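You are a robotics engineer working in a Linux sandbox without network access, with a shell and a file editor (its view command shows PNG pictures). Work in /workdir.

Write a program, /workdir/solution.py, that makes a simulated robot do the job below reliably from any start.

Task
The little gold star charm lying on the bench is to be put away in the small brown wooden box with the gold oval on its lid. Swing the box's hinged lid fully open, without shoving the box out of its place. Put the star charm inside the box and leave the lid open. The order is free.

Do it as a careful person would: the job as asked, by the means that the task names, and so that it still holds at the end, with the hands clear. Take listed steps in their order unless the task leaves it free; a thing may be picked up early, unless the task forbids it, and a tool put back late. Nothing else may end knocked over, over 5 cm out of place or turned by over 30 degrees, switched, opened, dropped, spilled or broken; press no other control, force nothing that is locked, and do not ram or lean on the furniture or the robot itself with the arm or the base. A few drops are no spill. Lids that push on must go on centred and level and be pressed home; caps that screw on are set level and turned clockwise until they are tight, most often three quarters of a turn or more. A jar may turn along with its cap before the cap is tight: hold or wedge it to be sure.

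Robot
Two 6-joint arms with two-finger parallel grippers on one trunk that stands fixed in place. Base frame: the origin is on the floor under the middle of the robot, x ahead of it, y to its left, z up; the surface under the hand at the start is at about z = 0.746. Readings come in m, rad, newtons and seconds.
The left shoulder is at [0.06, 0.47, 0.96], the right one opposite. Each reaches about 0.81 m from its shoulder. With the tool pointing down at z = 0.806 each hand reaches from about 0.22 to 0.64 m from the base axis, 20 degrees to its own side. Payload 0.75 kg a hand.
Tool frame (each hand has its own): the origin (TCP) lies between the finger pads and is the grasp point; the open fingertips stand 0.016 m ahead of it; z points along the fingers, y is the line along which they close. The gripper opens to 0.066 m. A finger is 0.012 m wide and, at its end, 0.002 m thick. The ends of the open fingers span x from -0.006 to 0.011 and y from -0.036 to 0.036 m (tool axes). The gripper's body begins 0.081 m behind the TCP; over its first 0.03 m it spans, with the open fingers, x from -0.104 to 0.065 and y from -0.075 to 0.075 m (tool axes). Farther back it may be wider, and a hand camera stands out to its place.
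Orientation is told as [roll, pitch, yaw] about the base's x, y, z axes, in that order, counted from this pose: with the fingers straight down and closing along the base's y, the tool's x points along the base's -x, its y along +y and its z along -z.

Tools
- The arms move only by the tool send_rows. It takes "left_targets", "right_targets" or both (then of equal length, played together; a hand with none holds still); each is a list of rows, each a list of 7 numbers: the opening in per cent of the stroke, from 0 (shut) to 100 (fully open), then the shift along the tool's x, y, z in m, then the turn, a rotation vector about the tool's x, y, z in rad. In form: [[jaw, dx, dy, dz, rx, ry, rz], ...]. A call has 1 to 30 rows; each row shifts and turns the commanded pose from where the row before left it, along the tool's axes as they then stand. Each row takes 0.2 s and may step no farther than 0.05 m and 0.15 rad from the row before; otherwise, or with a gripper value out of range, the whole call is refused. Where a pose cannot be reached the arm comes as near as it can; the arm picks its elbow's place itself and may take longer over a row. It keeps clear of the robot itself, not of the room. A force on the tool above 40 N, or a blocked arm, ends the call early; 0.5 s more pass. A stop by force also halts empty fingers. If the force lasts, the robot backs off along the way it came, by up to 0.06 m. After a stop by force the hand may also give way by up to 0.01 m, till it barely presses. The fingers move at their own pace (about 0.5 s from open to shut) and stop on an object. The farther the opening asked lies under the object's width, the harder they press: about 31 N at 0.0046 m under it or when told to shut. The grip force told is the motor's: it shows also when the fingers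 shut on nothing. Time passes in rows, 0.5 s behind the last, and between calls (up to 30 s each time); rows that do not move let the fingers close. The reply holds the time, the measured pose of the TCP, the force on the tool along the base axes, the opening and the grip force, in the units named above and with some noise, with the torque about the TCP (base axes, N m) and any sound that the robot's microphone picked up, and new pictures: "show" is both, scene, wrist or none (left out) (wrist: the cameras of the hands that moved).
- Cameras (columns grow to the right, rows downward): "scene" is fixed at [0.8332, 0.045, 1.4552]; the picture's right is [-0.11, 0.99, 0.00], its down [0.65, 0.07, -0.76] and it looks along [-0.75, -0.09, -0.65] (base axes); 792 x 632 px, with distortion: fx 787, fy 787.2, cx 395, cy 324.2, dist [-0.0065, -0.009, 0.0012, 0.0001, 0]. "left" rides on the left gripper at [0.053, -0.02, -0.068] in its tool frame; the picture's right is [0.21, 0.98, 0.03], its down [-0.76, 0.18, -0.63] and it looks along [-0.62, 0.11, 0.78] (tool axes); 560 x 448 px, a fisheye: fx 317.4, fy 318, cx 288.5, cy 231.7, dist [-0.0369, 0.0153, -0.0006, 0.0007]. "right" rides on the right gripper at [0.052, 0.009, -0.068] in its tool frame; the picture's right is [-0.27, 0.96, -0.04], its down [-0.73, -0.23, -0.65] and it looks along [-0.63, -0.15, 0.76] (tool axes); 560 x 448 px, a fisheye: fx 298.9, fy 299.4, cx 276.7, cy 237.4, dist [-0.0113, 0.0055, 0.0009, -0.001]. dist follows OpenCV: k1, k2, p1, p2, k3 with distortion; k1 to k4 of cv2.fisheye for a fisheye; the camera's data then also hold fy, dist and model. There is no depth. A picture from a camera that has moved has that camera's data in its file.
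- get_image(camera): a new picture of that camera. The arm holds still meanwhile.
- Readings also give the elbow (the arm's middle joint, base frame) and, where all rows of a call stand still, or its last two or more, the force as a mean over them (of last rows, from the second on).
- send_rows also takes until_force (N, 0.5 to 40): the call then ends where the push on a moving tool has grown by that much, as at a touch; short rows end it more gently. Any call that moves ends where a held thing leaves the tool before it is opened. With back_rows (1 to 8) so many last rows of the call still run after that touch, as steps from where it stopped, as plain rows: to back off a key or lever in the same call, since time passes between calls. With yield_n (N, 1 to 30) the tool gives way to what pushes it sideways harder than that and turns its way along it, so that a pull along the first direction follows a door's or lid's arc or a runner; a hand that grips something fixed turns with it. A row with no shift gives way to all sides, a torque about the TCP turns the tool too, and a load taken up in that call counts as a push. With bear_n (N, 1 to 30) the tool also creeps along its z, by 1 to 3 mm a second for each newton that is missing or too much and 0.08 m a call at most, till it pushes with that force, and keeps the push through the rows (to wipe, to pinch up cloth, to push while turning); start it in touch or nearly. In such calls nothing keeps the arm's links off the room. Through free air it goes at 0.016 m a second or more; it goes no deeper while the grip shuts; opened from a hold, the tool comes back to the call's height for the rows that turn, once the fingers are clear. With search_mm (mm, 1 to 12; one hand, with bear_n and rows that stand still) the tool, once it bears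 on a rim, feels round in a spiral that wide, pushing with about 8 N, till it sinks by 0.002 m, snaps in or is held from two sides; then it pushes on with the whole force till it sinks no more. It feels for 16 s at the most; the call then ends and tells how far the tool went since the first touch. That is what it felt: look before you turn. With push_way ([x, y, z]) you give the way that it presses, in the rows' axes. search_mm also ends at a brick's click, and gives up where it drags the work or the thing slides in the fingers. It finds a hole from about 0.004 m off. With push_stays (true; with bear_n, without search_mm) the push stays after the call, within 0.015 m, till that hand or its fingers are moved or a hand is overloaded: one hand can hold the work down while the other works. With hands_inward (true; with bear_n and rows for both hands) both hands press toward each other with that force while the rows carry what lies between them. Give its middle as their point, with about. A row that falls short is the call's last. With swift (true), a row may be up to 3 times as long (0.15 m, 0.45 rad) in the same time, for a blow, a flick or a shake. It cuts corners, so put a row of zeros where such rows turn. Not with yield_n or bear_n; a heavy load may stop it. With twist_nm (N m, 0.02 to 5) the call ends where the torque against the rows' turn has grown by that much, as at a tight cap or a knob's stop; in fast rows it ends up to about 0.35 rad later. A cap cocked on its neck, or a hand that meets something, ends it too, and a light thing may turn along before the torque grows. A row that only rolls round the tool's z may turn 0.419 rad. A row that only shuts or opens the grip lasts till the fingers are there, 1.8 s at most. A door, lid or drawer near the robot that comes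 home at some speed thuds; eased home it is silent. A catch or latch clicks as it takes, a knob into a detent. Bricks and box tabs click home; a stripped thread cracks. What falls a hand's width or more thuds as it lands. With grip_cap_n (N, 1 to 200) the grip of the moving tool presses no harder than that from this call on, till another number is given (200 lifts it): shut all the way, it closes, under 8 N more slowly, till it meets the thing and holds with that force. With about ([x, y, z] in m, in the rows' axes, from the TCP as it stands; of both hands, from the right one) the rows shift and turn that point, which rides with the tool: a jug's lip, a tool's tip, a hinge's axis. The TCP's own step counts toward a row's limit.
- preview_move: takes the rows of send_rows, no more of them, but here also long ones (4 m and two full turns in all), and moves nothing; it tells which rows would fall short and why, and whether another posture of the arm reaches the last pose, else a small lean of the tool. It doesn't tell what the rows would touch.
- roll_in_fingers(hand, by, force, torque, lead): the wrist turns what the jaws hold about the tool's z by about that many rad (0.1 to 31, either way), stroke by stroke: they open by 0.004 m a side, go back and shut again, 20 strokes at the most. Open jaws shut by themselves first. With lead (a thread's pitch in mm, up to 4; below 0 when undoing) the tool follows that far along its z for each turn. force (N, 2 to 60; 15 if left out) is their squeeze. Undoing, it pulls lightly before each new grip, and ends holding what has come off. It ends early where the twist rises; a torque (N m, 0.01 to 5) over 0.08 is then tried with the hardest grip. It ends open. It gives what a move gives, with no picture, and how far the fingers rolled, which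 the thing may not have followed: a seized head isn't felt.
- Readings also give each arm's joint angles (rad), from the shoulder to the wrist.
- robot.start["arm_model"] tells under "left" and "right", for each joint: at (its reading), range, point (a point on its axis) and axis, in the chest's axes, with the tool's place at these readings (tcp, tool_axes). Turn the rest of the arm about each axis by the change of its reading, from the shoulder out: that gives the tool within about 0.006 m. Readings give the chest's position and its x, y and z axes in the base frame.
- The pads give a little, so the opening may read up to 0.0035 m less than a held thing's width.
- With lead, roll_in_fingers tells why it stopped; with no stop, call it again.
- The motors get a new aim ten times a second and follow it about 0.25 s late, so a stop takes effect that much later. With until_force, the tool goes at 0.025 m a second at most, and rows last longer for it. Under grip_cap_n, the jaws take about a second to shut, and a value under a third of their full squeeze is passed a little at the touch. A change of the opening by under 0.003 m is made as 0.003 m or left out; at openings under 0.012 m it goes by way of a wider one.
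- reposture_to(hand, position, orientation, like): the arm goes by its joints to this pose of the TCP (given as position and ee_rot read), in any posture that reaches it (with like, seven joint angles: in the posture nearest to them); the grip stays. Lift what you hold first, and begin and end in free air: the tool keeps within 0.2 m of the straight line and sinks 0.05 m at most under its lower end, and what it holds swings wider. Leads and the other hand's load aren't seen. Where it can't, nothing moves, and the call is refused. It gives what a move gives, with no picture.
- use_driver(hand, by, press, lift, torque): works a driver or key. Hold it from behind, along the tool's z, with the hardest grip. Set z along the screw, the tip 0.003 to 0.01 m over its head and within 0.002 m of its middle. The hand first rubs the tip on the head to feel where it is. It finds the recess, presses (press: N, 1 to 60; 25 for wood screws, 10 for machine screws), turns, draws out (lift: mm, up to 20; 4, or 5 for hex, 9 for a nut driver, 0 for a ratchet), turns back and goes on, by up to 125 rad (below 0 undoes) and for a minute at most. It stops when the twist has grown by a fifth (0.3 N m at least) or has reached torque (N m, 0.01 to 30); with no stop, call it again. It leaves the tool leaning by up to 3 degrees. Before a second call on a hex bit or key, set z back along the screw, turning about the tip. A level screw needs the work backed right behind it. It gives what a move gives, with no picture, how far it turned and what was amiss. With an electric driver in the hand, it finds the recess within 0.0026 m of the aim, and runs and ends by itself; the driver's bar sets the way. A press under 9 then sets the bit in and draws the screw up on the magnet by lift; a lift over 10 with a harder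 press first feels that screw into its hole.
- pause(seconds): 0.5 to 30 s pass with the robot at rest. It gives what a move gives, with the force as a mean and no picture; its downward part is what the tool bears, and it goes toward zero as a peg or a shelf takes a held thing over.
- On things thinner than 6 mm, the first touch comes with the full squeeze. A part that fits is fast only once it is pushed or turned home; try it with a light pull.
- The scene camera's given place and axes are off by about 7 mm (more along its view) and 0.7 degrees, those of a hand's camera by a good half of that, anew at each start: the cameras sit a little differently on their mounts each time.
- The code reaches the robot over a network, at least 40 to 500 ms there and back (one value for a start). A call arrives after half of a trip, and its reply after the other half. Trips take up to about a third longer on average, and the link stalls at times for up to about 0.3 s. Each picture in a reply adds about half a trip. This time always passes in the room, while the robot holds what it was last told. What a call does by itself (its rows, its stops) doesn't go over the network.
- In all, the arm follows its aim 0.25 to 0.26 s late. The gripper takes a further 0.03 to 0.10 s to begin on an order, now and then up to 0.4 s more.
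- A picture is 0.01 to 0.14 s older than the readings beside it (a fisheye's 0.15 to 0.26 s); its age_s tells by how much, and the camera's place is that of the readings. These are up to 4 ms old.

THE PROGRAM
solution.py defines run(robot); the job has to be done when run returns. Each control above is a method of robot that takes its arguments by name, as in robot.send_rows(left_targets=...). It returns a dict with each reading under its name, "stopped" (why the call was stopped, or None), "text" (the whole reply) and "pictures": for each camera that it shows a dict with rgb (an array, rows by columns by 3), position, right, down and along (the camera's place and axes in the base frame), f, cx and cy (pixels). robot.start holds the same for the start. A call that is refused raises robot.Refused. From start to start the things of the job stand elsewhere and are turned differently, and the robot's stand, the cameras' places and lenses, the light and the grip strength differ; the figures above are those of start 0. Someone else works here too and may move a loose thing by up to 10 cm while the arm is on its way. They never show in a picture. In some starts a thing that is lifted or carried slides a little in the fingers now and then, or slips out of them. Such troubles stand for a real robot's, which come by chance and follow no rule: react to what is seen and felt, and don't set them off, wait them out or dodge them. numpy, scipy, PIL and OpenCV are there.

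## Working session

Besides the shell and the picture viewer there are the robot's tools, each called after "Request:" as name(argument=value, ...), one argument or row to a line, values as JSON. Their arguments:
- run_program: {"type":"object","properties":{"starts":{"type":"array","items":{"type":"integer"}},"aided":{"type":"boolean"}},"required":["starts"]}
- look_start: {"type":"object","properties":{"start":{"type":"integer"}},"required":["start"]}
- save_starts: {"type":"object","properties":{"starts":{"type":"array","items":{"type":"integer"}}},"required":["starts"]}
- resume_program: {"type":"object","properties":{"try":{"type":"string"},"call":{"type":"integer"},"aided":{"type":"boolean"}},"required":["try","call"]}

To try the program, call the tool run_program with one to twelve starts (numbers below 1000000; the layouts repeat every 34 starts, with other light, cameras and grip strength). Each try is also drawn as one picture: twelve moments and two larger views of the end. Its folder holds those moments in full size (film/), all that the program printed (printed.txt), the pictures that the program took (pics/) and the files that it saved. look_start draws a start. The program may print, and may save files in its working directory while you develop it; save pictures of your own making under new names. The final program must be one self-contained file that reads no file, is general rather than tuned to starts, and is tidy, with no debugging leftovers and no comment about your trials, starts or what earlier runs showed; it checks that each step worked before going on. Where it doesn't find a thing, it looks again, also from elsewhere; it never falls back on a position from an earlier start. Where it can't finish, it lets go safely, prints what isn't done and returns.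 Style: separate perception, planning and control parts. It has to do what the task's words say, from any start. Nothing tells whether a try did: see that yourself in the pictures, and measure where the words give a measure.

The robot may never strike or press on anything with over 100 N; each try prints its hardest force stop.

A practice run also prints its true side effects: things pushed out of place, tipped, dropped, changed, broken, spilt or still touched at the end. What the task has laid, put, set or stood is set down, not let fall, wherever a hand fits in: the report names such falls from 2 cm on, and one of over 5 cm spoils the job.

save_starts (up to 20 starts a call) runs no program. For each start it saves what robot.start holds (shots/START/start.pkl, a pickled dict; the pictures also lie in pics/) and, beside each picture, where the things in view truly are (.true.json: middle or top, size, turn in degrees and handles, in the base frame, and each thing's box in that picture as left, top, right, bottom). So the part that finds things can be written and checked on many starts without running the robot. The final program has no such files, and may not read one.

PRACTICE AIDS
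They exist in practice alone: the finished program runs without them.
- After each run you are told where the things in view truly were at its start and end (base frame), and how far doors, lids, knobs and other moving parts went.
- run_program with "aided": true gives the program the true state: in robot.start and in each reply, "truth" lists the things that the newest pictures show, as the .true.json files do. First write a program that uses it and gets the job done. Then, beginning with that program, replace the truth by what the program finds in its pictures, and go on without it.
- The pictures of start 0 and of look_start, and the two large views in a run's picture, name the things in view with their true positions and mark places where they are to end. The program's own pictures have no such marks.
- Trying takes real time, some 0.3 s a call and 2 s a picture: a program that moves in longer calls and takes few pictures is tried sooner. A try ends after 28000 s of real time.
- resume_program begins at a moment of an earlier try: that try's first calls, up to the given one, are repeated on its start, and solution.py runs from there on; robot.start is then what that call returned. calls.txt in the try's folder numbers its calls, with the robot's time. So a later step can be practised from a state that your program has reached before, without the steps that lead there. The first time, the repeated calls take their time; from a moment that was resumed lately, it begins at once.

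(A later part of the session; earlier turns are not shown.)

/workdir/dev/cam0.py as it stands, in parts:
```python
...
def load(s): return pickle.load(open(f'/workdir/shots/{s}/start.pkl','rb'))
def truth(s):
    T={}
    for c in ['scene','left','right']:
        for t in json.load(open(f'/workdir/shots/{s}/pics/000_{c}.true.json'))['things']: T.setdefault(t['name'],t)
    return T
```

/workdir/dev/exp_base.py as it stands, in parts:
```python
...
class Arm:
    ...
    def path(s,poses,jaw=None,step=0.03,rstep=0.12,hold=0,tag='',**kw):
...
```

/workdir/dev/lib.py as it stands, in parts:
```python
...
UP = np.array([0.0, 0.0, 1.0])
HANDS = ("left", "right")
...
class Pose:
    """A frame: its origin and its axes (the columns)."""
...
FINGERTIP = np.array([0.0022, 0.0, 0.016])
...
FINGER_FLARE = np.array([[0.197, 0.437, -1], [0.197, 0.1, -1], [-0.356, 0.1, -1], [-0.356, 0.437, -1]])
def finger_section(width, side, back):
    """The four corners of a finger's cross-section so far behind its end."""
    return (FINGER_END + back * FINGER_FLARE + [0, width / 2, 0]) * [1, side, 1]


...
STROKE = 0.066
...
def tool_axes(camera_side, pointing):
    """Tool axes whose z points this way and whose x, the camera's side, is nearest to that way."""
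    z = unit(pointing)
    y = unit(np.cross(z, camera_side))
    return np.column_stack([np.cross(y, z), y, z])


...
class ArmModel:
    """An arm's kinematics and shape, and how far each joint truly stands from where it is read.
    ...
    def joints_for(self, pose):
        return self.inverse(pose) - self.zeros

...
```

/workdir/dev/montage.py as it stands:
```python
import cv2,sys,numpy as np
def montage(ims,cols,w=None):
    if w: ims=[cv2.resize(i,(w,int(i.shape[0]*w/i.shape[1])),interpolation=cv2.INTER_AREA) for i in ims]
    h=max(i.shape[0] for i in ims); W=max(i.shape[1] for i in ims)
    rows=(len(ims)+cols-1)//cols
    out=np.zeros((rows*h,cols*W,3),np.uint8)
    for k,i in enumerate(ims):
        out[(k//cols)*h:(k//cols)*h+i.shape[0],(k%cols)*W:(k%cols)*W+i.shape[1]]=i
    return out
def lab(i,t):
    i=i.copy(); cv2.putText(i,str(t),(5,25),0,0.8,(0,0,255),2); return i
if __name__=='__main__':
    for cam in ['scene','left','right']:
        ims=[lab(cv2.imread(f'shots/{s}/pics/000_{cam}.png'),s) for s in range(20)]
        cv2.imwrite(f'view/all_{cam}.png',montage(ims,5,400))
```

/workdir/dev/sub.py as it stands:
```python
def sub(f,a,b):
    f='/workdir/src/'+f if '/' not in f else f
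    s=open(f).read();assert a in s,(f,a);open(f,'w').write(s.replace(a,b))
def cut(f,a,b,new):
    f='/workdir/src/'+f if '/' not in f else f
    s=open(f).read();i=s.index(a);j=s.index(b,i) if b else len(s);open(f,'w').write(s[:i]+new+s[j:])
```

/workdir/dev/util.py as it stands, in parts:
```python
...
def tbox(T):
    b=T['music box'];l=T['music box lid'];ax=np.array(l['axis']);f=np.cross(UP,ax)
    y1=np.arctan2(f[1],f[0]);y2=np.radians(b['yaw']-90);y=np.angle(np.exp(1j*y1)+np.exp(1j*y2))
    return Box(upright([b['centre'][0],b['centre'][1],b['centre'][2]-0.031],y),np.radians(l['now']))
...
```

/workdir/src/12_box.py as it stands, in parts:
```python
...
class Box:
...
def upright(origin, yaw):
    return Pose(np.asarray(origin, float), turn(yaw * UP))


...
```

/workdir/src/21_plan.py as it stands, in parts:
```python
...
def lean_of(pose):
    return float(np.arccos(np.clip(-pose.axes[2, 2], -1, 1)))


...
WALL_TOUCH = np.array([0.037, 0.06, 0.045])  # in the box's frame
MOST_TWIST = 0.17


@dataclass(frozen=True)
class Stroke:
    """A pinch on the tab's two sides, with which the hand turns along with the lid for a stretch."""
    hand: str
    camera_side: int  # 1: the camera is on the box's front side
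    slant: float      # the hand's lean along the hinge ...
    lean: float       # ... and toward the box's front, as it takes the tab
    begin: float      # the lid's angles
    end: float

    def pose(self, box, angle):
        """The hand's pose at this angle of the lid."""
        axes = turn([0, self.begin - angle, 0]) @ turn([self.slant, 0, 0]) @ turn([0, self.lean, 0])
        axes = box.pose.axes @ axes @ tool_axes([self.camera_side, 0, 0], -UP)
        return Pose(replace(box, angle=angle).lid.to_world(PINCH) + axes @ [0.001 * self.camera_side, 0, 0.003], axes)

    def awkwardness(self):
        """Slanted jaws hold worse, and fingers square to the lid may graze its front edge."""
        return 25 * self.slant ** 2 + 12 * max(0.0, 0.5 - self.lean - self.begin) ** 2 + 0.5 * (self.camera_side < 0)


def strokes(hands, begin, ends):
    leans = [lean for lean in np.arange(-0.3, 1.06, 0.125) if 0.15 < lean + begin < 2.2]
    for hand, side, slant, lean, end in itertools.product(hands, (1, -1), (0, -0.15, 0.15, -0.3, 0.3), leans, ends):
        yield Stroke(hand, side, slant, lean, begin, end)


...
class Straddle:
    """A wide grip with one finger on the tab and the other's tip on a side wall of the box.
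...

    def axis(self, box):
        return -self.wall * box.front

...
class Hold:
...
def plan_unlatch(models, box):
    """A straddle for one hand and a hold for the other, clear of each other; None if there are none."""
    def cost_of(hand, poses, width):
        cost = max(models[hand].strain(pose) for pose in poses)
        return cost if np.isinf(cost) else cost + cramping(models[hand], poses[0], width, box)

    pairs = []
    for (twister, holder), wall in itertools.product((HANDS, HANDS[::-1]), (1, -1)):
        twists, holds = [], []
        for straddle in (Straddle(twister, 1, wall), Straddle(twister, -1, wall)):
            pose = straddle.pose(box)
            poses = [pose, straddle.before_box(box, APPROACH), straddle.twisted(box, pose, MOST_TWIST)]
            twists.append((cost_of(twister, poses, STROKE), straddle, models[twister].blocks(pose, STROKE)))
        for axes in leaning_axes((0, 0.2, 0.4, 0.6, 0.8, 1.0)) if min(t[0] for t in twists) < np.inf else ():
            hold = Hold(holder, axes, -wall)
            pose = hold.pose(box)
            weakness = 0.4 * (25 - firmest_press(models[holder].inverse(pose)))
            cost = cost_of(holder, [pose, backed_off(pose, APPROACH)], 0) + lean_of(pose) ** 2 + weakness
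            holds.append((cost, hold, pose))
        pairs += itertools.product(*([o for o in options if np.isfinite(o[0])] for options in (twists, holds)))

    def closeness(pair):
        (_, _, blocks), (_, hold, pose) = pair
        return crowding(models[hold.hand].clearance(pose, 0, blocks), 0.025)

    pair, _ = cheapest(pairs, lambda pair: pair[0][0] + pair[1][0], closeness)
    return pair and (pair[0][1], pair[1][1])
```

```bash
cd /workdir; cat src/40_job.py
```

```text
LATCHED_BELOW = np.radians(4.5)
OPEN_FROM, STILL_OPEN_FROM = np.radians(97), np.radians(94)
GENTLE_GRIP, STAR_GRIP = 8, 16
MOST_TORQUE = 2.6
ATTEMPTS = 14


class Job:
    """The steps of the job; each raises a Setback where its check fails."""

    def __init__(self, robot):
        self.robot, self.arms = robot, {}
        for hand in HANDS:
            self.arms[hand] = Arm(robot, hand, self.arms)
        self.models = {hand: arm.model for hand, arm in self.arms.items()}
        self.tracker = BoxTracker(self.models)
        self.album = deque(maxlen=8)  # the latest pictures that show much of the bench
        self.box_lost = True
        self.unlatched = self.lid_open = self.stowed = False
        self.star = None  # where it lies on the bench, if known
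        self.grip = None  # how it is held, if it is

    @property
    def box(self):
        return self.tracker.box

    def advance(self):
        """Do the next thing that is missing."""
        if self.box_lost:
            self.locate_box()
        elif self.grip:
            self.deliver_star()
        elif not self.lid_open:
            self.open_lid()
        elif self.star:
            self.pick_star()
        else:
            self.locate_star()

    def undone(self):
        return ([] if self.lid_open else ["the lid is not fully open"]) + ([] if self.stowed else ["the star is not in the box"])

    def recover(self):
        """Draw the hands back from whatever they are close to, and see whether the star is still held."""
        for arm in self.arms.values():
            with suppress(Setback):
                if self.carries(arm):
                    arm.set_jaws(0, STAR_GRIP)
            if self.carries(arm) and arm.width < STAR_WIDTH / 2:
                self.grip = None
            with suppress(Setback):
                if self.box and arm.model.clearance(arm.pose, arm.width, obstacles_with(self.box)) < 0.015:
                    arm.glide([backed_off(arm.pose, 0.05)], 0.005, free=False)

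    def finish(self):
        """Lay down what is held and take the hands away."""
        for _ in range(3):
            try:
                if self.grip:
                    self.lay_star_down()
                return self.park_all()
            except Setback:
                self.recover()

    # ---- getting about

    def carries(self, arm):
        return self.grip is not None and self.grip.hand == arm.hand

    def obstacles(self, arm):
        return obstacles_with(self.box) + self.arms[other_hand(arm.hand)].blocks()

    def travel(self, arm, goal, opening=None):
        if opening is not None and not self.carries(arm):
            arm.opening = opening
        arm.travel(goal, self.obstacles(arm))

    def park(self, hand):
        arm = self.arms[hand]
        if np.linalg.norm(arm.pose.origin - rest_pose(arm.model).origin) > 0.05:
            self.travel(arm, rest_pose(arm.model))

    def park_all(self):
        for hand in sorted(HANDS, key=lambda hand: -self.arms[hand].pose.origin[2]):
            self.park(hand)

    def nearest_hands(self):
        return sorted(HANDS, key=lambda hand: np.linalg.norm(self.arms[hand].pose.origin - self.box.pose.origin))

    def home_in(self, arm, goal_of, far, near, opening, look):
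        """Go to goal_of(far), then to goal_of(near), with a look from each that keeps the goal up to date."""
        planned = goal_of(0)
        self.travel(arm, goal_of(far), opening)
        for approach in (arm.limber, lambda: arm.settle(goal_of(near), 0.003)):
            approach()
            look()
            change = planned.step_to(goal_of(0))
            if np.linalg.norm(change[:3]) > 0.03 or np.linalg.norm(change[3:]) > 0.2:
                raise Setback("the work is not where it was")

    # ---- looking

    def view_from_above(self, arm, target, distance):
        """Bring the camera over the target; False if it cannot get there."""
        self.park(other_hand(arm.hand))
        for factor in (1, 1.4, 2):
            view = plan_view(arm.model, target, factor * distance, self.obstacles(arm))
            if view:
                self.travel(arm, view, STROKE)
                return True
        return False

    def overviews(self):
        """Pictures of the bench: as the arms stand, with the arms out of the way, and from above part after part."""
        for clear_view in (lambda: None, self.park_all):
            clear_view()
            pictures = [Picture(self.robot.get_image(camera="scene")["pictures"]["scene"])]
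            pictures += [arm.look() for arm in self.arms.values()]
            self.album.extend(pictures)
            yield from pictures
        for hand, x, y in itertools.product(HANDS, (0.27, 0.43), (0.3, 0.15, 0.0)):
            arm = self.arms[hand]
            if self.view_from_above(arm, np.array([x, y * np.sign(arm.model.shoulder[1]), BENCH_Z]), 0.2):
                self.album.append(arm.look())
                yield self.album[-1]

    def locate_box(self):
        for seen in filter(None, map(discover_box, self.overviews())):
            self.tracker.restart(seen)
            with suppress(Setback):
                return self.survey_box(self.grip.hand if self.grip else HANDS[int(seen.pose.origin[1] < 0)])
        raise Setback("the box is nowhere to be seen")

    def survey_box(self, hand):
        arm = self.arms[hand]
        if not self.view_from_above(arm, self.box.pose.to_world([0, 0, 0.07]), 0.11):
            raise Setback(f"the {hand} hand cannot look at the box")
        self.album.append(self.sight_box(arm, 0.04, either_way=True))

    def sight_box(self, arm, lid_doubt=0.02, either_way=False):
        """Bring the box's place up to date from a new picture, which is returned."""
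        picture = arm.look()
        spread = box_spread(0.012 if arm.hand in self.tracker.calibrated else 0.07, lid_doubt)
        seen = refind_box(picture, self.box, spread)
        self.box_lost = seen is None
        if self.box_lost:
            raise Setback("the box is not in sight")
        seen = right_way_round(picture, seen, spread) if either_way else seen
        self.tracker.update(arm.hand, arm.joints, seen)
        self.lid_open = seen.angle > (STILL_OPEN_FROM if self.lid_open else OPEN_FROM)
        return picture.seen_from(self.box.pose @ seen.pose.inverse() @ picture.pose)

    # ---- the lid

    def open_lid(self):
        if self.box.angle < LATCHED_BELOW and not self.unlatched:
            self.unlatch()
        else:
            self.swing_lid()

    def unlatch(self):
        """One hand holds the box down while the other lifts the lid out of its catch."""
        for hand in set(HANDS) - self.tracker.calibrated:
            self.survey_box(hand)
        self.tracker.box = replace(self.box, angle=0.0)
        plan = plan_unlatch(self.models, self.box)
        if plan is None:
            raise Setback("the hands cannot both reach the box")
        straddle, hold = plan
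        twister, holder = self.arms[straddle.hand], self.arms[hold.hand]
        self.park(twister.hand)
        self.home_in(holder, lambda up: hold.pose(self.box).shifted(up * UP), 0.05, 0.012, 0,
                     lambda: self.sight_box(holder, 0.003))
        self.home_in(twister, lambda up: straddle.before_box(self.box, up), 0.055, 0.036, STROKE,
                     lambda: self.sight_box(twister, 0.003))
        twister.glide([straddle.before_box(self.box, 0.003)], 0.005)
        self.sight_box(twister, 0.003)
        shut_height = self.tab_height(twister)
        try:
            self.take_straddle(twister, straddle)
            holder.settle(hold.pose(self.box).shifted(0.006 * UP), 0.002)
            holder.glide([hold.pose(self.box).shifted(-0.003 * UP)], 0.002, free=False)
            self.twist_lid_up(twister, holder, straddle)
        finally:
            twister.set_jaws(STROKE)
            twister.glide(straddle.way_out(self.box, twister.pose), 0.003, free=False)
            holder.relax()
            holder.glide([holder.pose.shifted(0.03 * UP)], 0.005, free=False)
        rise = self.tab_height(twister) - shut_height
        twister.glide([twister.pose.shifted(0.06 * UP)])
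        if rise < 0.002:
            raise Setback("the lid's catch has not let go")
        self.tracker.box = replace(self.box, angle=rise / PINCH[0])
        self.unlatched = True

    def tab_height(self, arm):
        return fit_box(arm.look(), self.box, box_spread(0.005, 0.04)).tab[2]

    def take_straddle(self, arm, straddle):
        arm.settle(straddle.before_box(self.box, 0.003), 0.0015)
        arm.glide(straddle.way_in(self.box), 0.003)
        arm.set_jaws(STROKE - 0.01, GENTLE_GRIP)
        self.sight_box(arm, 0.003)
        wall_finger = [0, -straddle.wall * straddle.camera_side * STROKE / 2, 0]
        too_far_out = (arm.pose.to_world(wall_finger) - straddle.pose(self.box).to_world(wall_finger)) @ self.box.front
        if arm.width < STROKE - 0.005 or too_far_out > 0.004:
            raise Setback("the fingers have missed the box")

    def twist_lid_up(self, twister, holder, straddle):
        """Twist till the tab has risen. The jaws may wedge by then, so they swing off the wall while still twisting."""
        box, axis, press = self.box, straddle.axis(self.box), firmest_press(holder.joints)
        sideways, swing = straddle.wall * box.side, straddle.wall * UP
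        holder.bear_down(press)
        twister.set_jaws(STROKE - 0.01)
        grip, height = twister.pose, self.tab_height(twister)
        angle = torque = 0.0
        for _ in range(15):
            twister.urge(*(straddle.twisted(box, grip, angle + step) for step in (0, 0.012)),
                         1.5 * UP - 2 * sideways, max(torque - 0.2, 0.3) * axis + 0.25 * swing)
            holder.bear_down(press)
            angle, torque = straddle.twist_of(twister.pose) - straddle.twist_of(grip), -twister.torque @ axis
            if (torque > MOST_TORQUE or angle > MOST_TWIST or twister.width > STROKE + 0.0005
                    or (angle > 0.03 and self.tab_height(twister) > height + 0.0033)):
                break
        twister.set_jaws(STROKE)
        if twister.width > STROKE + 0.0001 or -twister.torque @ axis > 0.7:
            twister.urge(twister.pose, straddle.swung_out(box, twister.pose),
                         1.5 * UP + 3 * sideways - 2 * box.front, 0.8 * axis - 0.4 * swing)

    def swing_lid(self):
        """Pinch the tab and carry the lid along its arc for one stroke."""
        stroke = plan_stroke(self.models, self.box, {hand: arm.pose for hand, arm in self.arms.items()})
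        if stroke is None:
            raise Setback("no hand reaches the lid's tab")
        arm = self.arms[stroke.hand]
        if arm.hand not in self.tracker.calibrated:
            self.survey_box(arm.hand)
        self.park(other_hand(arm.hand))
        self.home_in(arm, lambda back: backed_off(stroke.pose(self.box, self.box.angle), back), APPROACH, 0.015,
                     TAB_OPENING, lambda: self.sight_box(arm))
        box = self.box
        try:
            arm.glide([stroke.pose(box, box.angle)], 0.004, free=False)
            arm.set_jaws(0, GENTLE_GRIP)
            if arm.width < 0.012:
                raise Setback("the fingers have missed the tab")
            grip = stroke.pose(box, box.angle).inverse() @ arm.pose
            arm.glide([stroke.pose(box, angle) @ grip for angle in np.arange(stroke.end, box.angle, -0.05)[::-1]])
            self.tracker.box, self.unlatched = replace(box, angle=stroke.end), False
        finally:
            arm.set_jaws(TAB_OPENING)
            arm.glide([backed_off(arm.pose, APPROACH)])
        self.sight_box(arm, 0.1)

    # ---- the star

    def locate_star(self):
        """See whether the star lies in the box; if not, find it on the bench."""
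        self.survey_box(self.nearest_hands()[0])
        self.stowed = star_in_box(self.album[-1], self.box) is not None
        if self.stowed:
            return
        for picture in self.overviews():
            star = find_star(picture, self.box.pose.origin[2] + STAR_HEIGHT / 2, SURELY_STAR)
            if star:
                self.stowed = self.box.blocks()["body"].entry(picture.pose.origin, star.middle) < 1 and star_in_box(picture, self.box) is not None
                self.star = None if self.stowed else star
                return
        raise Setback("the star is nowhere to be seen")

    def sight_star(self, arm):
        self.album.append(arm.look())
        self.star = refind_star(self.album[-1], self.star)
        if self.star is None:
            raise Setback("the star is not in sight")

    def pick_star(self):
        grip = plan_grip(self.models, self.star, self.box, self.album)
        if grip is None:
            self.star = None
            raise Setback("no hand reaches the star")
        arm = self.arms[grip.hand]
        if arm.hand not in self.tracker.calibrated:
            self.survey_box(arm.hand)
        self.park(other_hand(arm.hand))
        self.home_in(arm, lambda back: backed_off(grip.pose(self.star), back), STAR_HOVER, 0.03, STAR_OPENING,
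                     lambda: self.sight_star(arm))
        self.stand_astride_star(arm, grip)
        arm.set_jaws(0, STAR_GRIP)
        if abs(arm.width - STAR_WIDTH) > 0.006:
            arm.set_jaws(STAR_OPENING)
            raise Setback("the fingers have missed the star")
        way_up, self.grip, self.star = grip.way_up(self.star), grip, None
        arm.glide(way_up)

    def stand_astride_star(self, arm, grip):
        """Set the fingertips on the bench, which tells its true height, with the star right between them."""
        for _ in range(4):
            goal = grip.pose(self.star)
            arm.touch_down(goal)
            self.star = replace(self.star, middle=self.star.middle + (arm.pose.origin - goal.origin) * UP)
            self.sight_star(arm)
            along, across, _ = np.abs(arm.pose.to_local(grip.pose(self.star).origin))
            if along < 0.0028 * np.cos(grip.lean) and across < 0.006:
                return
            arm.glide([arm.pose.shifted(0.012 * UP)], 0.004, free=False)
        raise Setback("the fingers do not get astride the star")

    def deliver_star(self):
        """Set the held star down in the box; or on the bench, if the other hand has to take over."""
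        arm = self.arms[self.grip.hand]
        release, cost = plan_release(arm.model, self.box, self.grip.star_in_hand())
        if not self.lid_open or release is None or cost > RELAY_COST + plan_release(self.models[other_hand(arm.hand)], self.box, None)[1]:
            return self.lay_star_down()
        self.park(other_hand(arm.hand))
        self.home_in(arm, lambda back: backed_off(self.box.pose @ release, back), BOX_HOVER, 0.04, 0,
                     lambda: self.sight_box(arm))
        goal = self.box.pose @ release
        arm.settle(backed_off(goal, 0.022))
        self.check_held(arm)
        arm.glide([goal], 0.003, free=False)
        arm.set_jaws(arm.width + 0.0055)
        self.grip = None
        arm.glide([backed_off(goal, back) for back in (0.03, BOX_HOVER)], 0.006, free=False)

    def check_held(self, arm):
        if arm.width < STAR_WIDTH / 2:
            raise Setback("the star has slipped out")

    def lay_star_down(self):
        grip, arm = self.grip, self.arms[self.grip.hand]
        place = plan_relay(self.models, grip, self.box, self.album)
        if place is None:
            raise Setback("there is no free spot for the star")
        self.park(other_hand(arm.hand))
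        self.travel(arm, grip.way_up(place)[-1])
        arm.limber()
        self.check_held(arm)
        arm.glide([backed_off(grip.pose(place), back) for back in (STAR_HOVER, 0.025)])
        arm.touch_down(grip.pose(place))
        arm.set_jaws(STAR_OPENING)
        self.grip, self.star = None, place
        arm.glide(grip.way_up(place))


def run(robot):
    job = Job(robot)
    setbacks = 0
    for _ in range(40):
        if not job.undone() or setbacks >= ATTEMPTS:
            break
        try:
            job.advance()
        except Setback as setback:
            print(f"Setback: {setback}.")
            setbacks += 1
            job.recover()
    job.finish()
    print("Not done: " + " and ".join(job.undone()) + "." if job.undone() else "The lid is open and the star lies in the box.")
```

```bash
cd /workdir; cat dev/wrap.py dev/mk.sh dev/build.sh dev/k.sh dev/o.sh dev/st.sh dev/sub.py dev/util.py; cat dev/p2.py; cat dev/s6.py; ls dev; ls; ls runs* | tail -5
```

```text
# ------------------------------------------------ development wrapper
import pickle,traceback,sys,time
LOG=[];OUT=open('out.txt','w');ARMS={}
np.set_printoptions(suppress=True,linewidth=220,precision=1)
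def say(*a): print(*a,file=OUT,flush=True)
def things(r): return {x['name']:x for x in (r.get('truth') or [])}
def tstr(r):
    T=things(r);ex=''
    if 'music box lid' in T: ex+=f" lid {T['music box lid']['now']}"
    if 'music box' in T: ex+=f" box {T['music box']['centre']} {T['music box']['yaw']} t{T['music box']['tilt']}"
    if 'star charm' in T: ex+=f" star {T['star charm']['centre']} t{T['star charm']['tilt']}"
    return ex
def caller():
    n=[];f=sys._getframe(2)
    while f and f.f_code.co_name not in('run','main','real_run'):
        if f.f_code.co_name not in ('_play','_send','follow','dsend','dfollow'): n.append(f.f_code.co_name)
        f=f.f_back
    return '<'.join(n[:3])
class Spy:
    def __init__(s,r): s.r=r;s.start=r.start;s.Refused=r.Refused
    def __getattr__(s,n):
        def f(**kw):
            r=getattr(s.r,n)(**kw);LOG.append(dict(call=n,kw=kw,r=r,tag=caller()))
            odd=[k for k in r if ' ' in k and 'joints allow' not in k and not k.startswith('stop') and not k.startswith(('left_','right_','chest'))]
            if r.get('stopped') or odd or 'heard' in r: say('   !!',len(LOG),str(r.get('stopped'))[:60],[(k,r[k]) for k in odd],r.get('heard'))
            return r
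        return f
_s,_f,_l=Arm._send,Arm.follow,Arm.look
def dsend(s,aims,**kw):
    ok=_s(s,aims,**kw);e=LOG[-1];e.update(h=s.hand,aim=s.aim,q=s.joints,pose=(s.pose.origin,s.pose.axes));r=e['r']
    g=s.__dict__.pop('goal',None)
    say(len(LOG),s.hand[0],e['tag'],'at',s.pose.origin*1e3,'' if g is None else f'miss {(s.model.forward(s.joints).origin-s.model.forward(g).origin)*1e3}','w',round(s.width*1e3,1),'F',np.array(r[s.hand+'_force']).round(0),tstr(r))
    return ok
def dfollow(s,route,free=True): s.goal=route[-1];return _f(s,route,free)
def dlook(s,*a,**k):
    p=_l(s,*a,**k);LOG[-1].update(h=s.hand,cam=(p.pose.origin,p.pose.axes),mount=(s.camera.origin,s.camera.axes),width=s.width,hidden=p.hidden.astype(bool),pose=(s.pose.origin,s.pose.axes));return p
Arm._send,Arm.follow,Arm.look=dsend,dfollow,dlook
_u=BoxTracker.update
def dupd(s,hand,joints,b):
    box=s.box;_u(s,hand,joints,b)
    say('   sight',len(LOG),hand,round(b.score,2),(b.pose.origin-box.pose.origin)*1e3,np.degrees(rotvec_of(b.pose.axes@box.pose.axes.T)),'lid',np.degrees(b.angle).round(1),'box',s.box.pose.origin*1e3,np.degrees(s.box.yaw).round(1),tstr(LOG[-1]['r']))
    LOG[-1]['box']=(b.pose.origin,b.pose.axes,b.angle)
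BoxTracker.update=dupd
def spy_on(owner,name,show):
    f=owner[name] if isinstance(owner,dict) else getattr(owner,name)
    def g(*a,**k):
        t=time.process_time();v=f(*a,**k);t=time.process_time()-t
        say('   k',name,len(LOG),show(v,*a),f'cpu{t:.0f}' if t>1.5 else '');return v
    owner.__setitem__(name,g) if isinstance(owner,dict) else setattr(owner,name,g)
spy_on(Job,'tab_height',lambda v,j,a:f"{v*1e3:.1f} w {a.width*1e3:.1f} tq {a.torque@j.box.front:.1f} Fz {a.load[2]:.0f} {tstr(LOG[-1]['r'])}")
spy_on(globals(),'plan_stroke',lambda v,*a:v)
spy_on(globals(),'plan_unlatch',lambda v,*a:v and v[0])
spy_on(globals(),'plan_grip',lambda v,*a:v)
spy_on(globals(),'plan_relay',lambda v,*a:v)
spy_on(globals(),'star_in_box',lambda v,*a:v and f"{v.middle*1e3} {v.score:.2f}")
spy_on(globals(),'refind_star',lambda v,p,s:v and f"{v.middle*1e3} d {(v.middle-s.middle)[:2]*1e3} {np.degrees(v.yaw-s.yaw):.0f} {v.score:.2f}")
spy_on(Job,'locate_star',lambda v,j:j.star and f"{j.star.middle*1e3} {j.star.score:.2f}")
spy_on(Job,'pick_star',lambda v,j:f"w {j.arms[j.grip.hand].width*1e3:.1f}")
_si=Setback.__init__
def dsi(s,*a): _si(s,*a);say('   !! Setback',len(LOG),*a)
Setback.__init__=dsi
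real_run=run
def run(robot):
    t=time.process_time()
    try: real_run(Spy(robot))
    except Exception: say(traceback.format_exc());print('EXC')
    finally:
        say('cpu',round(time.process_time()-t,1));pickle.dump(dict(start=robot.start,log=LOG),open('log.pkl','wb'))
cd /workdir; bash dev/build.sh; cat dev/lib.py $1 dev/wrap.py > solution.py; python -m py_compile solution.py
#!/bin/bash
cd /workdir; cat src/[0-9]*.py > dev/lib.py
for d in "$@"; do echo == $d; cat $d/out.txt | sed "${STAR:-s/ star.*//}" | grep -e ' k ' -e '!!' -e "${PAT:-sight}" -e Error -e ^cpu| sed -E 's/np.float64//g; s/([0-9]\.[0-9]{3})[0-9]+/\1/g; s/ +/ /g; s/\. / /g; s/\[ /[/g; s/\.?\s?\]/]/g; s/, /,/g; s/camera_side/cs/; s/hand=//; s/([ ,[])0\./\1./g' | cut -c1-150; done
# usage: o.sh dir fromline toline
sed 's/ star.*//' $1/out.txt | sed -E 's/np.float64//g; s/ +/ /g; s/\. / /g; s/\[ /[/g; s/\.?\s?\]/]/g; s/_ease_to<//; s/glide<//' | sed -n "$2,$3p" | cut -c1-${4:-150}
# usage: st.sh dir fromcall tocall : star-centred log
awk -v a=$2 -v b=$3 '/^[0-9]/{c=$1} c>=a&&c<=b' $1/out.txt | sed -E 's/ lid [-0-9.]+ box \[[^]]*\] [-0-9.]+ t[0-9]+//; s/np.float64//g; s/ +/ /g; s/\. / /g; s/\[ /[/g; s/\.?\s?\]/]/g; s/_ease_to<//; s/glide<//; s/travel<travel/travel/; s/([ [-])0\./\1./g; s/, /,/g' | cut -c1-150
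def sub(f,a,b):
    f='/workdir/src/'+f if '/' not in f else f
    s=open(f).read();assert a in s,(f,a);open(f,'w').write(s.replace(a,b))
def cut(f,a,b,new):
    f='/workdir/src/'+f if '/' not in f else f
    s=open(f).read();i=s.index(a);j=s.index(b,i) if b else len(s);open(f,'w').write(s[:i]+new+s[j:])
import sys,pickle,json,time,glob;sys.path.insert(0,'/workdir/dev')
import lib;from lib import *
from montage import *
from cam0 import load,truth
from exp_base import things
np.set_printoptions(suppress=True,linewidth=200,precision=2)
def tbox(T):
    b=T['music box'];l=T['music box lid'];ax=np.array(l['axis']);f=np.cross(UP,ax)
    y1=np.arctan2(f[1],f[0]);y2=np.radians(b['yaw']-90);y=np.angle(np.exp(1j*y1)+np.exp(1j*y2))
    return Box(upright([b['centre'][0],b['centre'][1],b['centre'][2]-0.031],y),np.radians(l['now']))
def cmp(b,t):
    return f"d {(b.pose.origin-t.pose.origin)*1e3} rot {np.degrees(rotvec_of(b.pose.axes@t.pose.axes.T))} lid {np.degrees(b.angle):.1f}/{np.degrees(t.angle):.1f} sc {b.score:.2f}"
def draw(pic,rgb,edges,z=2,half=None,mid=None):
    im=cv2.resize(np.ascontiguousarray(rgb[...,::-1]),None,fx=z,fy=z,interpolation=cv2.INTER_CUBIC)
    uv=pic.project(edges.points if hasattr(edges,'points') else edges)
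    for u in uv: cv2.circle(im,tuple(((u+.5)*z-.5).round().astype(int)),1,(0,255,0),-1)
    if half:
        m=(((uv.min(0)+uv.max(0))/2 if mid is None else mid)*z).astype(int);im=cv2.copyMakeBorder(im,half,half,half,half,0)[m[1]:m[1]+2*half,m[0]:m[0]+2*half]
    return im
def toolpose(r,h):
    return Pose(np.array(r[h+'_position']),Rotation.from_euler('xyz',r[h+'_ee_rot']).as_matrix()@np.diag([-1.,1,-1]))
def mount(r,h):
    p=Picture(r['pictures'][h]);tp=toolpose(r,h);g=tp.inverse()@p.pose
    m,sc=fit_camera_mount(p.seen_from(g),r[h+'_width']);return m,sc,g
def handpic(r,h,m):
    p=Picture(r['pictures'][h]);p.hidden=finger_mask(p.seen_from(m),r[h+'_width']);p.pose=toolpose(r,h)@m;return p
from util import *
for s in range(20):
    st=load(s);box=replace(tbox(truth(s)),angle=0);M={h:ArmModel(st,h,np.array([.052,0,-.068])) for h in HANDS}
    u=plan_unlatch(M,box);ex=''
    if u:
        m=M[u[1].hand];p=u[1].pose(box);P=u[0].pose(box);ex=(round(np.degrees(lean_of(p))),m.joints_for(p)[2].round(2),round(m.clearance(p,0,M[u[0].hand].blocks(P,.066)),3))
        if s<3: print([box.pose.to_local(P.to_world(finger_section(STROKE,k,0)[1:3]-FINGERTIP)).ravel()*1e3 for k in (1,-1)])
    print(s,round(np.degrees(box.yaw)),u and u[0],*ex)
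from util import *
from t3 import pics
M=[];R=[]
for d in sorted(glob.glob('runs/02[57]_*')+glob.glob('runs/03[1-6]_*')):
    n=0
    for i,e,p in pics(d):
        if 'box' not in e or 'music box lid' not in e['T']: continue
        t=tbox(e['T']);a=np.degrees(t.angle)
        if a>19 or n>14: continue
        n+=1;b=Box(Pose(*e['box'][:2]),e['box'][2]);sp=box_spread(0.02,0.04)
        if b.front@t.front<0: b=Box(b.pose@upright(np.zeros(3),np.pi),0)
        b=fit_box(p,b,sp);u=fit_box(p,Box(b.pose@upright(np.zeros(3),np.pi),0.),sp)
        M.append((round(b.score+brass_evidence(p,b)-u.score-brass_evidence(p,u),2),d[5:],i,round(b.score,2),round(u.score,2),round(brass_evidence(p,b),2),round(brass_evidence(p,u),2)))
        f=unit(p.pose.origin-b.tab)@b.front;v=slit_shows(p,b)
        if f>0.4 and v: R.append((a>2,round(float(f),1),round(float(v),2),round(np.degrees(b.angle)-a,1)))
print(len(M));[print(*m) for m in sorted(M)[:8]];print([tuple(map(float,r)) for r in sorted(R)])
bad=0
for s in list(range(20))+list(range(34,54))+list(range(340,360)):
    st=pickle.load(open(f'shots/{s}/start.pkl','rb'));t=tbox(truth(s));b=discover_box(Picture(st['pictures']['scene']))
    if b is None or b.front@t.front<0.9: print('scene',s,b and cmp(b,t))
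a1.py
arm1.py
bd.py
build.sh
cal.py
cam0.py
col.py
crank.py
crops.py
dims.py
e1.py
e10.py
e11.py
e12.py
e13.py
e14.py
e15.py
e2.py
e3.py
e4.py
e5.py
e6.py
e7.py
e8.py
e9.py
exp_base.py
fb.py
fitfinger.py
fr.py
gl.py
ik0.py
ik1.py
ik2.py
jb.py
k.sh
kin0.py
ld.py
lib.py
mk.sh
montage.py
o.sh
p1.py
p2.py
place.npz
plat.py
s1.py
s2.py
s3.py
s4.py
s5.py
s6.py
show.sh
st.sh
stiff.py
sub.py
t1.py
t2.py
t3.py
t4.py
tips.py
tq.py
tq2.py
tw.py
util.py
v.py
wrap.py
__pycache__
dev
old
pics
runs
shots
solution.py
src
start0
view
036_start14
036_start17
036_start2
036_start3
036_start6
```

```bash
cd /workdir/dev; cat > /tmp/ed1.py <<'EOF'
from sub import *
cut('21_plan.py','''    hand: str
    camera_side: int
    wall: int''','''    def axis(self, box):''','''    hand: str
    camera_side: int
    wall: int    # the side of the box, along its y
    lean: float  # of the fingers' rear edges, toward the box's front

    def pose(self, box, swing=0.11, out=0.0, aside=0.0, up=0.0):
        """The hand's pose in the grip; or swung otherwise, with the wall's finger out, aside and up from there."""
        rear = 2 if self.camera_side > 0 else 1
        overhang = max(0.0, -0.031 * np.tan(self.lean))  # the tab's finger has to stand off the lid's edge by this
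        angles = [self.wall * (swing + overhang / STROKE), self.wall * 0.09, np.arctan(abs(FINGER_FLARE[rear, 0])) + self.lean]
        axes = Rotation.from_euler("ZXY", angles).as_matrix() @ tool_axes([self.camera_side, 0, 0], -UP)
        corner = finger_section(STROKE, -self.wall * self.camera_side, 0)[rear] - FINGERTIP
        place = (WALL_TOUCH + [out, aside, up]) * [1, self.wall, 1]
        return box.pose @ Pose(place - axes @ corner, axes)

    def before_box(self, box, up):
        return self.pose(box, -0.01, 0.012, -0.002 - 0.2 * min(up, 0.03), up)

    def way_in(self, box):
        """The one finger comes to lean on the tab, then the other swings in around the box's corner."""
        return [self.pose(box, -0.01, 0.011, 0.0035), self.pose(box, 0.05, 0.0045, 0.0035), self.pose(box, aside=0.0025)]

''')
sub('21_plan.py','''        for straddle in (Straddle(twister, 1, wall), Straddle(twister, -1, wall)):
''','''        for side, lean in itertools.product((1, -1), LEANS):
            straddle = Straddle(twister, side, wall, lean)
''')
sub('21_plan.py','''twists.append((cost_of(twister, poses, STROKE), straddle''','''twists.append((cost_of(twister, poses, STROKE) + 12 * (lean - 0.02) ** 2, straddle''')
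sub('21_plan.py','MOST_TWIST = 0.17\n','MOST_TWIST = 0.17\nLEANS = (0.02,)\n')
EOF
python /tmp/ed1.py 2>&1 || (cp /tmp/ed1.py ed1.py; python ed1.py; rm ed1.py); bash build.sh
cat > p3.py <<'EOF'
from util import *
from multiprocessing import Pool
st=load(0);M={h:ArmModel(st,h,np.array([.052,0,-.068])) for h in HANDS}
rng=np.random.default_rng(0)
boxes=[replace(tbox(truth(s)),angle=0) for s in range(20)]+[Box(upright([rng.uniform(.28,.42),rng.uniform(-.06,.21),.75],rng.uniform(-np.pi,np.pi)),0) for _ in range(100)]
def f(a):
    box,leans=a;lib.LEANS=leans
    u=plan_unlatch(M,box)
    if not u: return None
    m=M[u[1].hand];p=u[1].pose(box);P=u[0].pose(box)
    return (u[0].hand[0],u[0].camera_side,u[0].wall,u[0].lean,float(M[u[0].hand].joints_for(P)[2].round(2)),round(np.degrees(lean_of(p))),float(m.joints_for(p)[2].round(2)))
with Pool() as p:
  for leans in ((0.02,),(0.02,0.14),(-0.13,0.02,0.14),(-0.28,-0.13,0.02,0.14)):
    R=p.map(f,[(b,leans) for b in boxes])
    print(leans,'none',sum(r is None for r in R),'tw<.65',sum(r is not None and r[4]<.65 for r in R),'hold<.8',sum(r is not None and r[6]<.8 for r in R))
    print('   ',[(i,r) for i,r in enumerate(R[:20]) if r is None or r[4]<.8 or r[6]<.8 or r[3]!=.02])
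print([(b.pose.origin[:2].round(2).tolist(),round(np.degrees(b.yaw)),r) for b,r in zip(boxes,R) if r is None or r[4]<.65 or r[6]<.8])
EOF
nproc; time python p3.py; python - <<'EOF'
import sys;sys.path.insert(0,'/workdir/dev')
from util import *
for s in range(20): print(s,[(truth(k)['music box lid']['now'],) for k in (s,s+34,s+340)],[ (truth(k)['music box']['centre'][:2],truth(k)['music box']['yaw']) for k in (s,s+340)])
EOF
```

```text
Traceback (most recent call last):
  File "/tmp/ed1.py", line 1, in <module>
    from sub import *
ModuleNotFoundError: No module named 'sub'
2
(0.02,) none 14 tw<.65 2 hold<.8 4
    [(1, ('l', -1, 1, 0.02, 0.7, 23, 1.45)), (7, None), (8, None), (14, ('l', -1, 1, 0.02, 0.62, 23, 1.32))]
(0.02, 0.14) none 12 tw<.65 3 hold<.8 4
    [(1, ('l', -1, 1, 0.02, 0.7, 23, 1.45)), (7, None), (8, None), (10, ('r', 1, 1, 0.14, 0.72, 23, 1.8)), (14, ('l', -1, 1, 0.02, 0.62, 23, 1.32))]
(-0.13, 0.02, 0.14) none 6 tw<.65 5 hold<.8 5
    [(0, ('l', -1, 1, -0.13, 1.5, 23, 1.0)), (1, ('l', -1, 1, -0.13, 0.8, 23, 1.59)), (4, ('r', -1, -1, -0.13, 0.9, 23, 1.47)), (6, ('l', -1, 1, -0.13, 1.45, 34, 0.81)), (7, None), (8, None), (9, ('l', -1, -1, -0.13, 1.66, 23, 1.07)), (10, ('r', 1, 1, 0.14, 0.72, 23, 1.8)), (13, ('r', -1, -1, -0.13, 0.93, 23, 1.35)), (14, ('l', -1, 1, -0.13, 0.6, 23, 1.34)), (16, ('l', 1, -1, -0.13, 1.68, 34, 1.07)), (18, ('l', -1, 1, -0.13, 0.92, 23, 1.59)), (19, ('l', -1, -1, -0.13, 1.91, 34, 1.15))]
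(-0.28, -0.13, 0.02, 0.14) none 3 tw<.65 4 hold<.8 5
    [(0, ('l', -1, 1, -0.13, 1.5, 23, 1.0)), (1, ('l', -1, 1, -0.28, 0.87, 34, 1.51)), (4, ('r', -1, -1, -0.13, 0.9, 23, 1.47)), (6, ('l', -1, 1, -0.13, 1.45, 34, 0.81)), (7, None), (8, None), (9, ('l', -1, -1, -0.13, 1.66, 23, 1.07)), (10, ('r', 1, 1, 0.14, 0.72, 23, 1.8)), (13, ('r', -1, -1, -0.13, 0.93, 23, 1.35)), (14, ('l', -1, 1, -0.13, 0.6, 23, 1.34)), (16, ('l', 1, -1, -0.13, 1.68, 34, 1.07)), (18, ('l', -1, 1, -0.13, 0.92, 23, 1.59)), (19, ('l', -1, -1, -0.13, 1.91, 34, 1.15))]
[([0.37, 0.2], -66, None), ([0.38, 0.21], -80, None), ([0.42, 0.0], 44, ('l', -1, 1, -0.13, 0.6, 23, 1.34)), ([0.31, 0.19], -49, ('l', -1, 1, -0.13, 1.52, 34, 0.68)), ([0.41, 0.2], -175, ('l', 1, -1, 0.02, 1.92, 46, 0.53)), ([0.4, 0.2], 165, ('l', 1, -1, -0.13, 1.94, 46, 0.75)), ([0.39, 0.19], -84, None), ([0.36, -0.01], 9, ('r', -1, -1, -0.28, 0.63, 34, 1.42)), ([0.39, 0.19], -134, ('r', 1, 1, 0.14, 0.44, 23, 1.9)), ([0.37, 0.19], -157, ('l', 1, -1, 0.14, 1.85, 57, 0.61)), ([0.34, 0.18], -149, ('r', 1, 1, 0.14, 0.6, 23, 2.0)), ([0.38, 0.16], 173, ('l', -1, -1, 0.02, 1.85, 34, 0.79))]
0 [(6.6,), (6.6,), (6.6,)] [([0.282, 0.133], 82.0), ([0.282, 0.133], 82.0)]
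1 [(-0.0,), (-0.0,), (-0.0,)] [([0.329, 0.004], 98.0), ([0.329, 0.004], 98.0)]
2 [(-0.0,), (-0.0,), (-0.0,)] [([0.349, -0.004], -38.0), ([0.349, -0.004], -38.0)]
3 [(-0.0,), (-0.0,), (-0.0,)] [([0.303, 0.152], 179.0), ([0.303, 0.152], 179.0)]
4 [(12.0,), (12.0,), (12.0,)] [([0.34, -0.028], 82.0), ([0.34, -0.028], 82.0)]
5 [(18.2,), (18.2,), (18.2,)] [([0.362, 0.135], -30.0), ([0.362, 0.135], -30.0)]
6 [(-0.0,), (-0.0,), (-0.0,)] [([0.317, 0.182], 45.0), ([0.317, 0.182], 45.0)]
7 [(13.1,), (13.1,), (13.1,)] [([0.373, 0.197], 24.0), ([0.373, 0.197], 24.0)]
8 [(9.1,), (9.1,), (9.1,)] [([0.382, 0.212], 10.0), ([0.382, 0.212], 10.0)]
9 [(7.4,), (7.4,), (7.4,)] [([0.299, 0.078], -104.0), ([0.299, 0.078], -104.0)]
10 [(-0.0,), (-0.0,), (-0.0,)] [([0.368, 0.142], -67.0), ([0.368, 0.142], -67.0)]
11 [(17.3,), (17.3,), (17.3,)] [([0.303, -0.062], 153.0), ([0.303, -0.062], 153.0)]
12 [(9.8,), (9.8,), (9.8,)] [([0.372, 0.126], -164.0), ([0.372, 0.126], -164.0)]
13 [(6.8,), (6.8,), (6.8,)] [([0.387, -0.029], 52.0), ([0.387, -0.029], 52.0)]
14 [(-0.0,), (-0.0,), (-0.0,)] [([0.422, 0.0], 134.0), ([0.422, 0.0], 134.0)]
15 [(-0.0,), (-0.0,), (-0.0,)] [([0.402, -0.022], 7.0), ([0.402, -0.022], 7.0)]
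16 [(9.2,), (9.2,), (9.2,)] [([0.391, 0.1], -121.0), ([0.391, 0.1], -121.0)]
17 [(-0.0,), (-0.0,), (-0.0,)] [([0.311, 0.096], 52.0), ([0.311, 0.096], 52.0)]
18 [(9.3,), (9.3,), (9.3,)] [([0.3, 0.012], 91.0), ([0.3, 0.012], 91.0)]
19 [(-0.0,), (-0.0,), (-0.0,)] [([0.307, 0.155], -166.0), ([0.307, 0.155], -166.0)]
real	1m59.726s
user	3m42.488s
sys	0m0.193s
```

```bash
cd /workdir; cat dev/v.py dev/t3.py; STAR='s/xx//' PAT=zzz bash dev/k.sh runs/036_start10 | grep -e star_in_box -e Setback | head -20; grep -n 'star \[' runs/036_start10/out.txt | tail -1 | cut -c1-250
```

```text
# usage: v.py run:call ...
from util import *
ims=[]
for a in sys.argv[1:]:
    d,i=a.split(':');D=pickle.load(open(glob.glob('runs/'+d.replace('_','_start'))[0]+'/log.pkl','rb'))
    for k in i.split(','):
        for p in D['log'][int(k)-1]['r']['pictures'].values(): ims.append(np.ascontiguousarray(p['rgb'][...,::-1]))
n=min(4,len(ims));cv2.imwrite('view/a.png',montage(ims,n,min(560,1400//n)))
from util import *
def pics(d):
    D=pickle.load(open(d+'/log.pkl','rb'))
    T=things(D['start'])
    for i,e in enumerate(D['log']):
        T={**T,**things(e['r'])};e['T']=T
        if 'cam' in e:
            p=Picture(e['r']['pictures'][e['h']]);p.hidden=e['hidden'].astype(np.float32);p.pose=Pose(*e['cam']);yield i+1,e,p
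if __name__=='__main__':
  ims=[]
  for d in sys.argv[1:]:
    for i,e,p in pics(d):
        t=tbox(e['T']);lib.CLEAR_SCORE=0.1;f=refind_box(p,t,box_spread(0.07,0.04));print(d,i,cmp(f,t),p.red.dtype)
        ims.append(draw(p,e['r']['pictures'][e['h']]['rgb'],box_edges(p,f),1))
  cv2.imwrite('view/a.png',montage(ims[:8],4,350))
 !! Setback 38 the right hand was stopped: stopped in row 4 (right hand): the force on the tool passed its limit at 40 N (the readings are from after 
 !! Setback 91 the lid's catch has not let go
 !! Setback 139 the lid's catch has not let go
 !! Setback 157 the box is not in sight
 k star_in_box 194 None 
 !! Setback 228 the left hand was stopped: stopped in row 6 (left hand): the held thing left the tool; the commanded pose is now the measured one
 k star_in_box 231 None 
 !! Setback 264 the left hand was stopped: stopped in row 8 (left hand): the held thing left the tool; the commanded pose is now the measured one
 k star_in_box 267 None 
 !! Setback 301 the left hand was stopped: stopped in row 18 (left hand): the held thing left the tool; the commanded pose is now the measured one
 k star_in_box 304 None 
 !! Setback 336 the star is nowhere to be seen
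 k star_in_box 338 None 
 !! Setback 370 the star is nowhere to be seen
 k star_in_box 372 None 
 !! Setback 404 the star is nowhere to be seen
 k star_in_box 406 None 
 !! Setback 438 the star is nowhere to be seen
 k star_in_box 440 None 
 !! Setback 472 the star is nowhere to be seen
427:539 r travel<travel<view_from_above at [410.9 -33.3 944.2] miss [ 0.8  1.  -1.7] w 65.9 F [-16. -21.  -5.]  lid 99.5 box [0.363, 0.138, 0.785] -65.0 t0 star [0.357, 0.188, 0.795] t90
```

```bash
cd /workdir; python dev/v.py 036_10:267,304,338; bash dev/st.sh runs/036_start10 139 158;  bash dev/st.sh runs/036_start10 296 304
```

```text
139 r unlatch<open_lid at [318.9 98 867] miss [-.5 .7 1] w 65.9 F [-3 -3 -9] star [.377,-.09,.757] t0
 !! Setback 139 the lid's catch has not let go
 k plan_unlatch 139 Straddle(hand='right',camera_side=1,wall=1) 
140 r travel<park at [370.1 -442 1041.3] miss [-.1 -1.7 1] w 65.9 F [16 2 4] star [.377,-.09,.757] t0
142 l travel<home_in at [370.6 204.7 875.8] miss [-.6 -.4 -.8] w .0 F [1 -0 -9] star [.377,-.09,.757] t0
143 l limber<home_in<unlatch at [377.7 205.1 887.2] miss [-.6 -.8 .6] w .0 F [-0 -0 -8] star [.377,-.09,.757] t0
144 l limber<home_in<unlatch at [377.8 196.3 890.7] miss [-.7 -.9 .4] w .0 F [-8 5 1] star [.377,-.09,.757] t0
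145 l limber<home_in<unlatch at [372.7 201.9 875.7] miss [.3 .2 -1.2] w .0 F [3 -0 5] star [.377,-.09,.757] t0
146 l limber<home_in<unlatch at [371.7 204.7 875.6] miss [1.1 -0 -.2] w .0 F [12 -7 -3] star [.377,-.09,.757] t0
 sight 147 left .73 [-5.7 -4.5 3.5] [.2 .4 -2.8] lid .0 box [364.6 145.8 754.2] -152.3 star [.377,-.09,.757] t0
148 l settle<<lambda> at [370 203.7 840.1] miss [-1 .6 -.1] w .0 F [-0 2 5] star [.377,-.09,.757] t0
 sight 149 left .66 [-.3 .8 -.4] [-.1 .3 -2.3] lid .0 box [365.2 146.6 754.2] -153.9 star [.377,-.09,.757] t0
150 r travel<home_in at [325.3 106.1 846.4] miss [-.5 .1 -3] w 65.9 F [-12 -33 -1] star [.377,-.09,.757] t0
151 r limber<home_in<unlatch at [317.5 111.7 860.3] miss [-.2 .2 -.5] w 65.9 F [12 32 -2] star [.377,-.09,.757] t0
 !! 152 stopped in row 2 (right hand): the force on the tool passed [] None
153 r limber<home_in<unlatch at [323.2 108.5 863.2] miss [-3 1.2 .7] w 65.9 F [-11 -32 -2] star [.377,-.09,.757] t0
154 r limber<home_in<unlatch at [325.2 104.2 843.9] miss [-.9 -.5 -1.7] w 65.9 F [2 10 5] star [.377,-.09,.757] t0
 !! 155 stopped in row 3 (right hand): the force on the tool passed [] None
156 r limber<home_in<unlatch at [326.3 111 858.7] miss [1.1 5 11.9] w 65.9 F [9 26 1] star [.377,-.09,.757] t0
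 !! Setback 157 the box is not in sight
158 l recover at [370.6 220.7 885.1] miss [.1 -2.3 -1.4] w .0 F [-0 -1 -9] star [.377,-.09,.757] t0
296 l touch_down<stand_astride_star at [362.2 -57.9 757.2] miss [.5 -1.7 5.8] w 43.2 F [-8 13 10] star [.351,-.064,.757] t0
297 l relax<touch_down at [362.1 -58.4 757.7] w 42.9 F [7 -15 -0] star [.351,-.064,.757] t0
 k refind_star 298 [357.7 -55.8 759.8] d [-.3 .3] 0 1.40 
299 l set_jaws<pick_star<g at [362.3 -58 757.7] w 24.3 F [-2 4 0] star [.351,-.064,.757] t0
300 l pick_star<g at [339.6 -39.5 871] miss [-.2 .8 1.2] w 24.3 F [0 -1 -7] star [.328,-.045,.87] t1
 k pick_star 300 w 24.3 cpu2
 !! 301 stopped in row 18 (left hand): the held thing left the tool; [] None
 !! Setback 301 the left hand was stopped: stopped in row 18 (left hand): the held thing left the tool; the commanded pose is now the measured one
302 l set_jaws<recover at [340.6 160.3 870.1] miss [2 -7.5 4.6] w .0 F [-2 4 -2] star [.357,.188,.795] t90
303 l travel<view_from_above at [366.5 144.3 931.2] miss [-.1 -.7 -2.1] w 65.9 F [-11 11 -4] star [.357,.188,.795] t90
 sight 304 left .92 [-.1 -.1 .1] [-.1 .3 0] lid 100.3 box [367.1 145.2 753.2] -153.2 star [.357,.188,.795] t90
 k star_in_box 304 None 
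```

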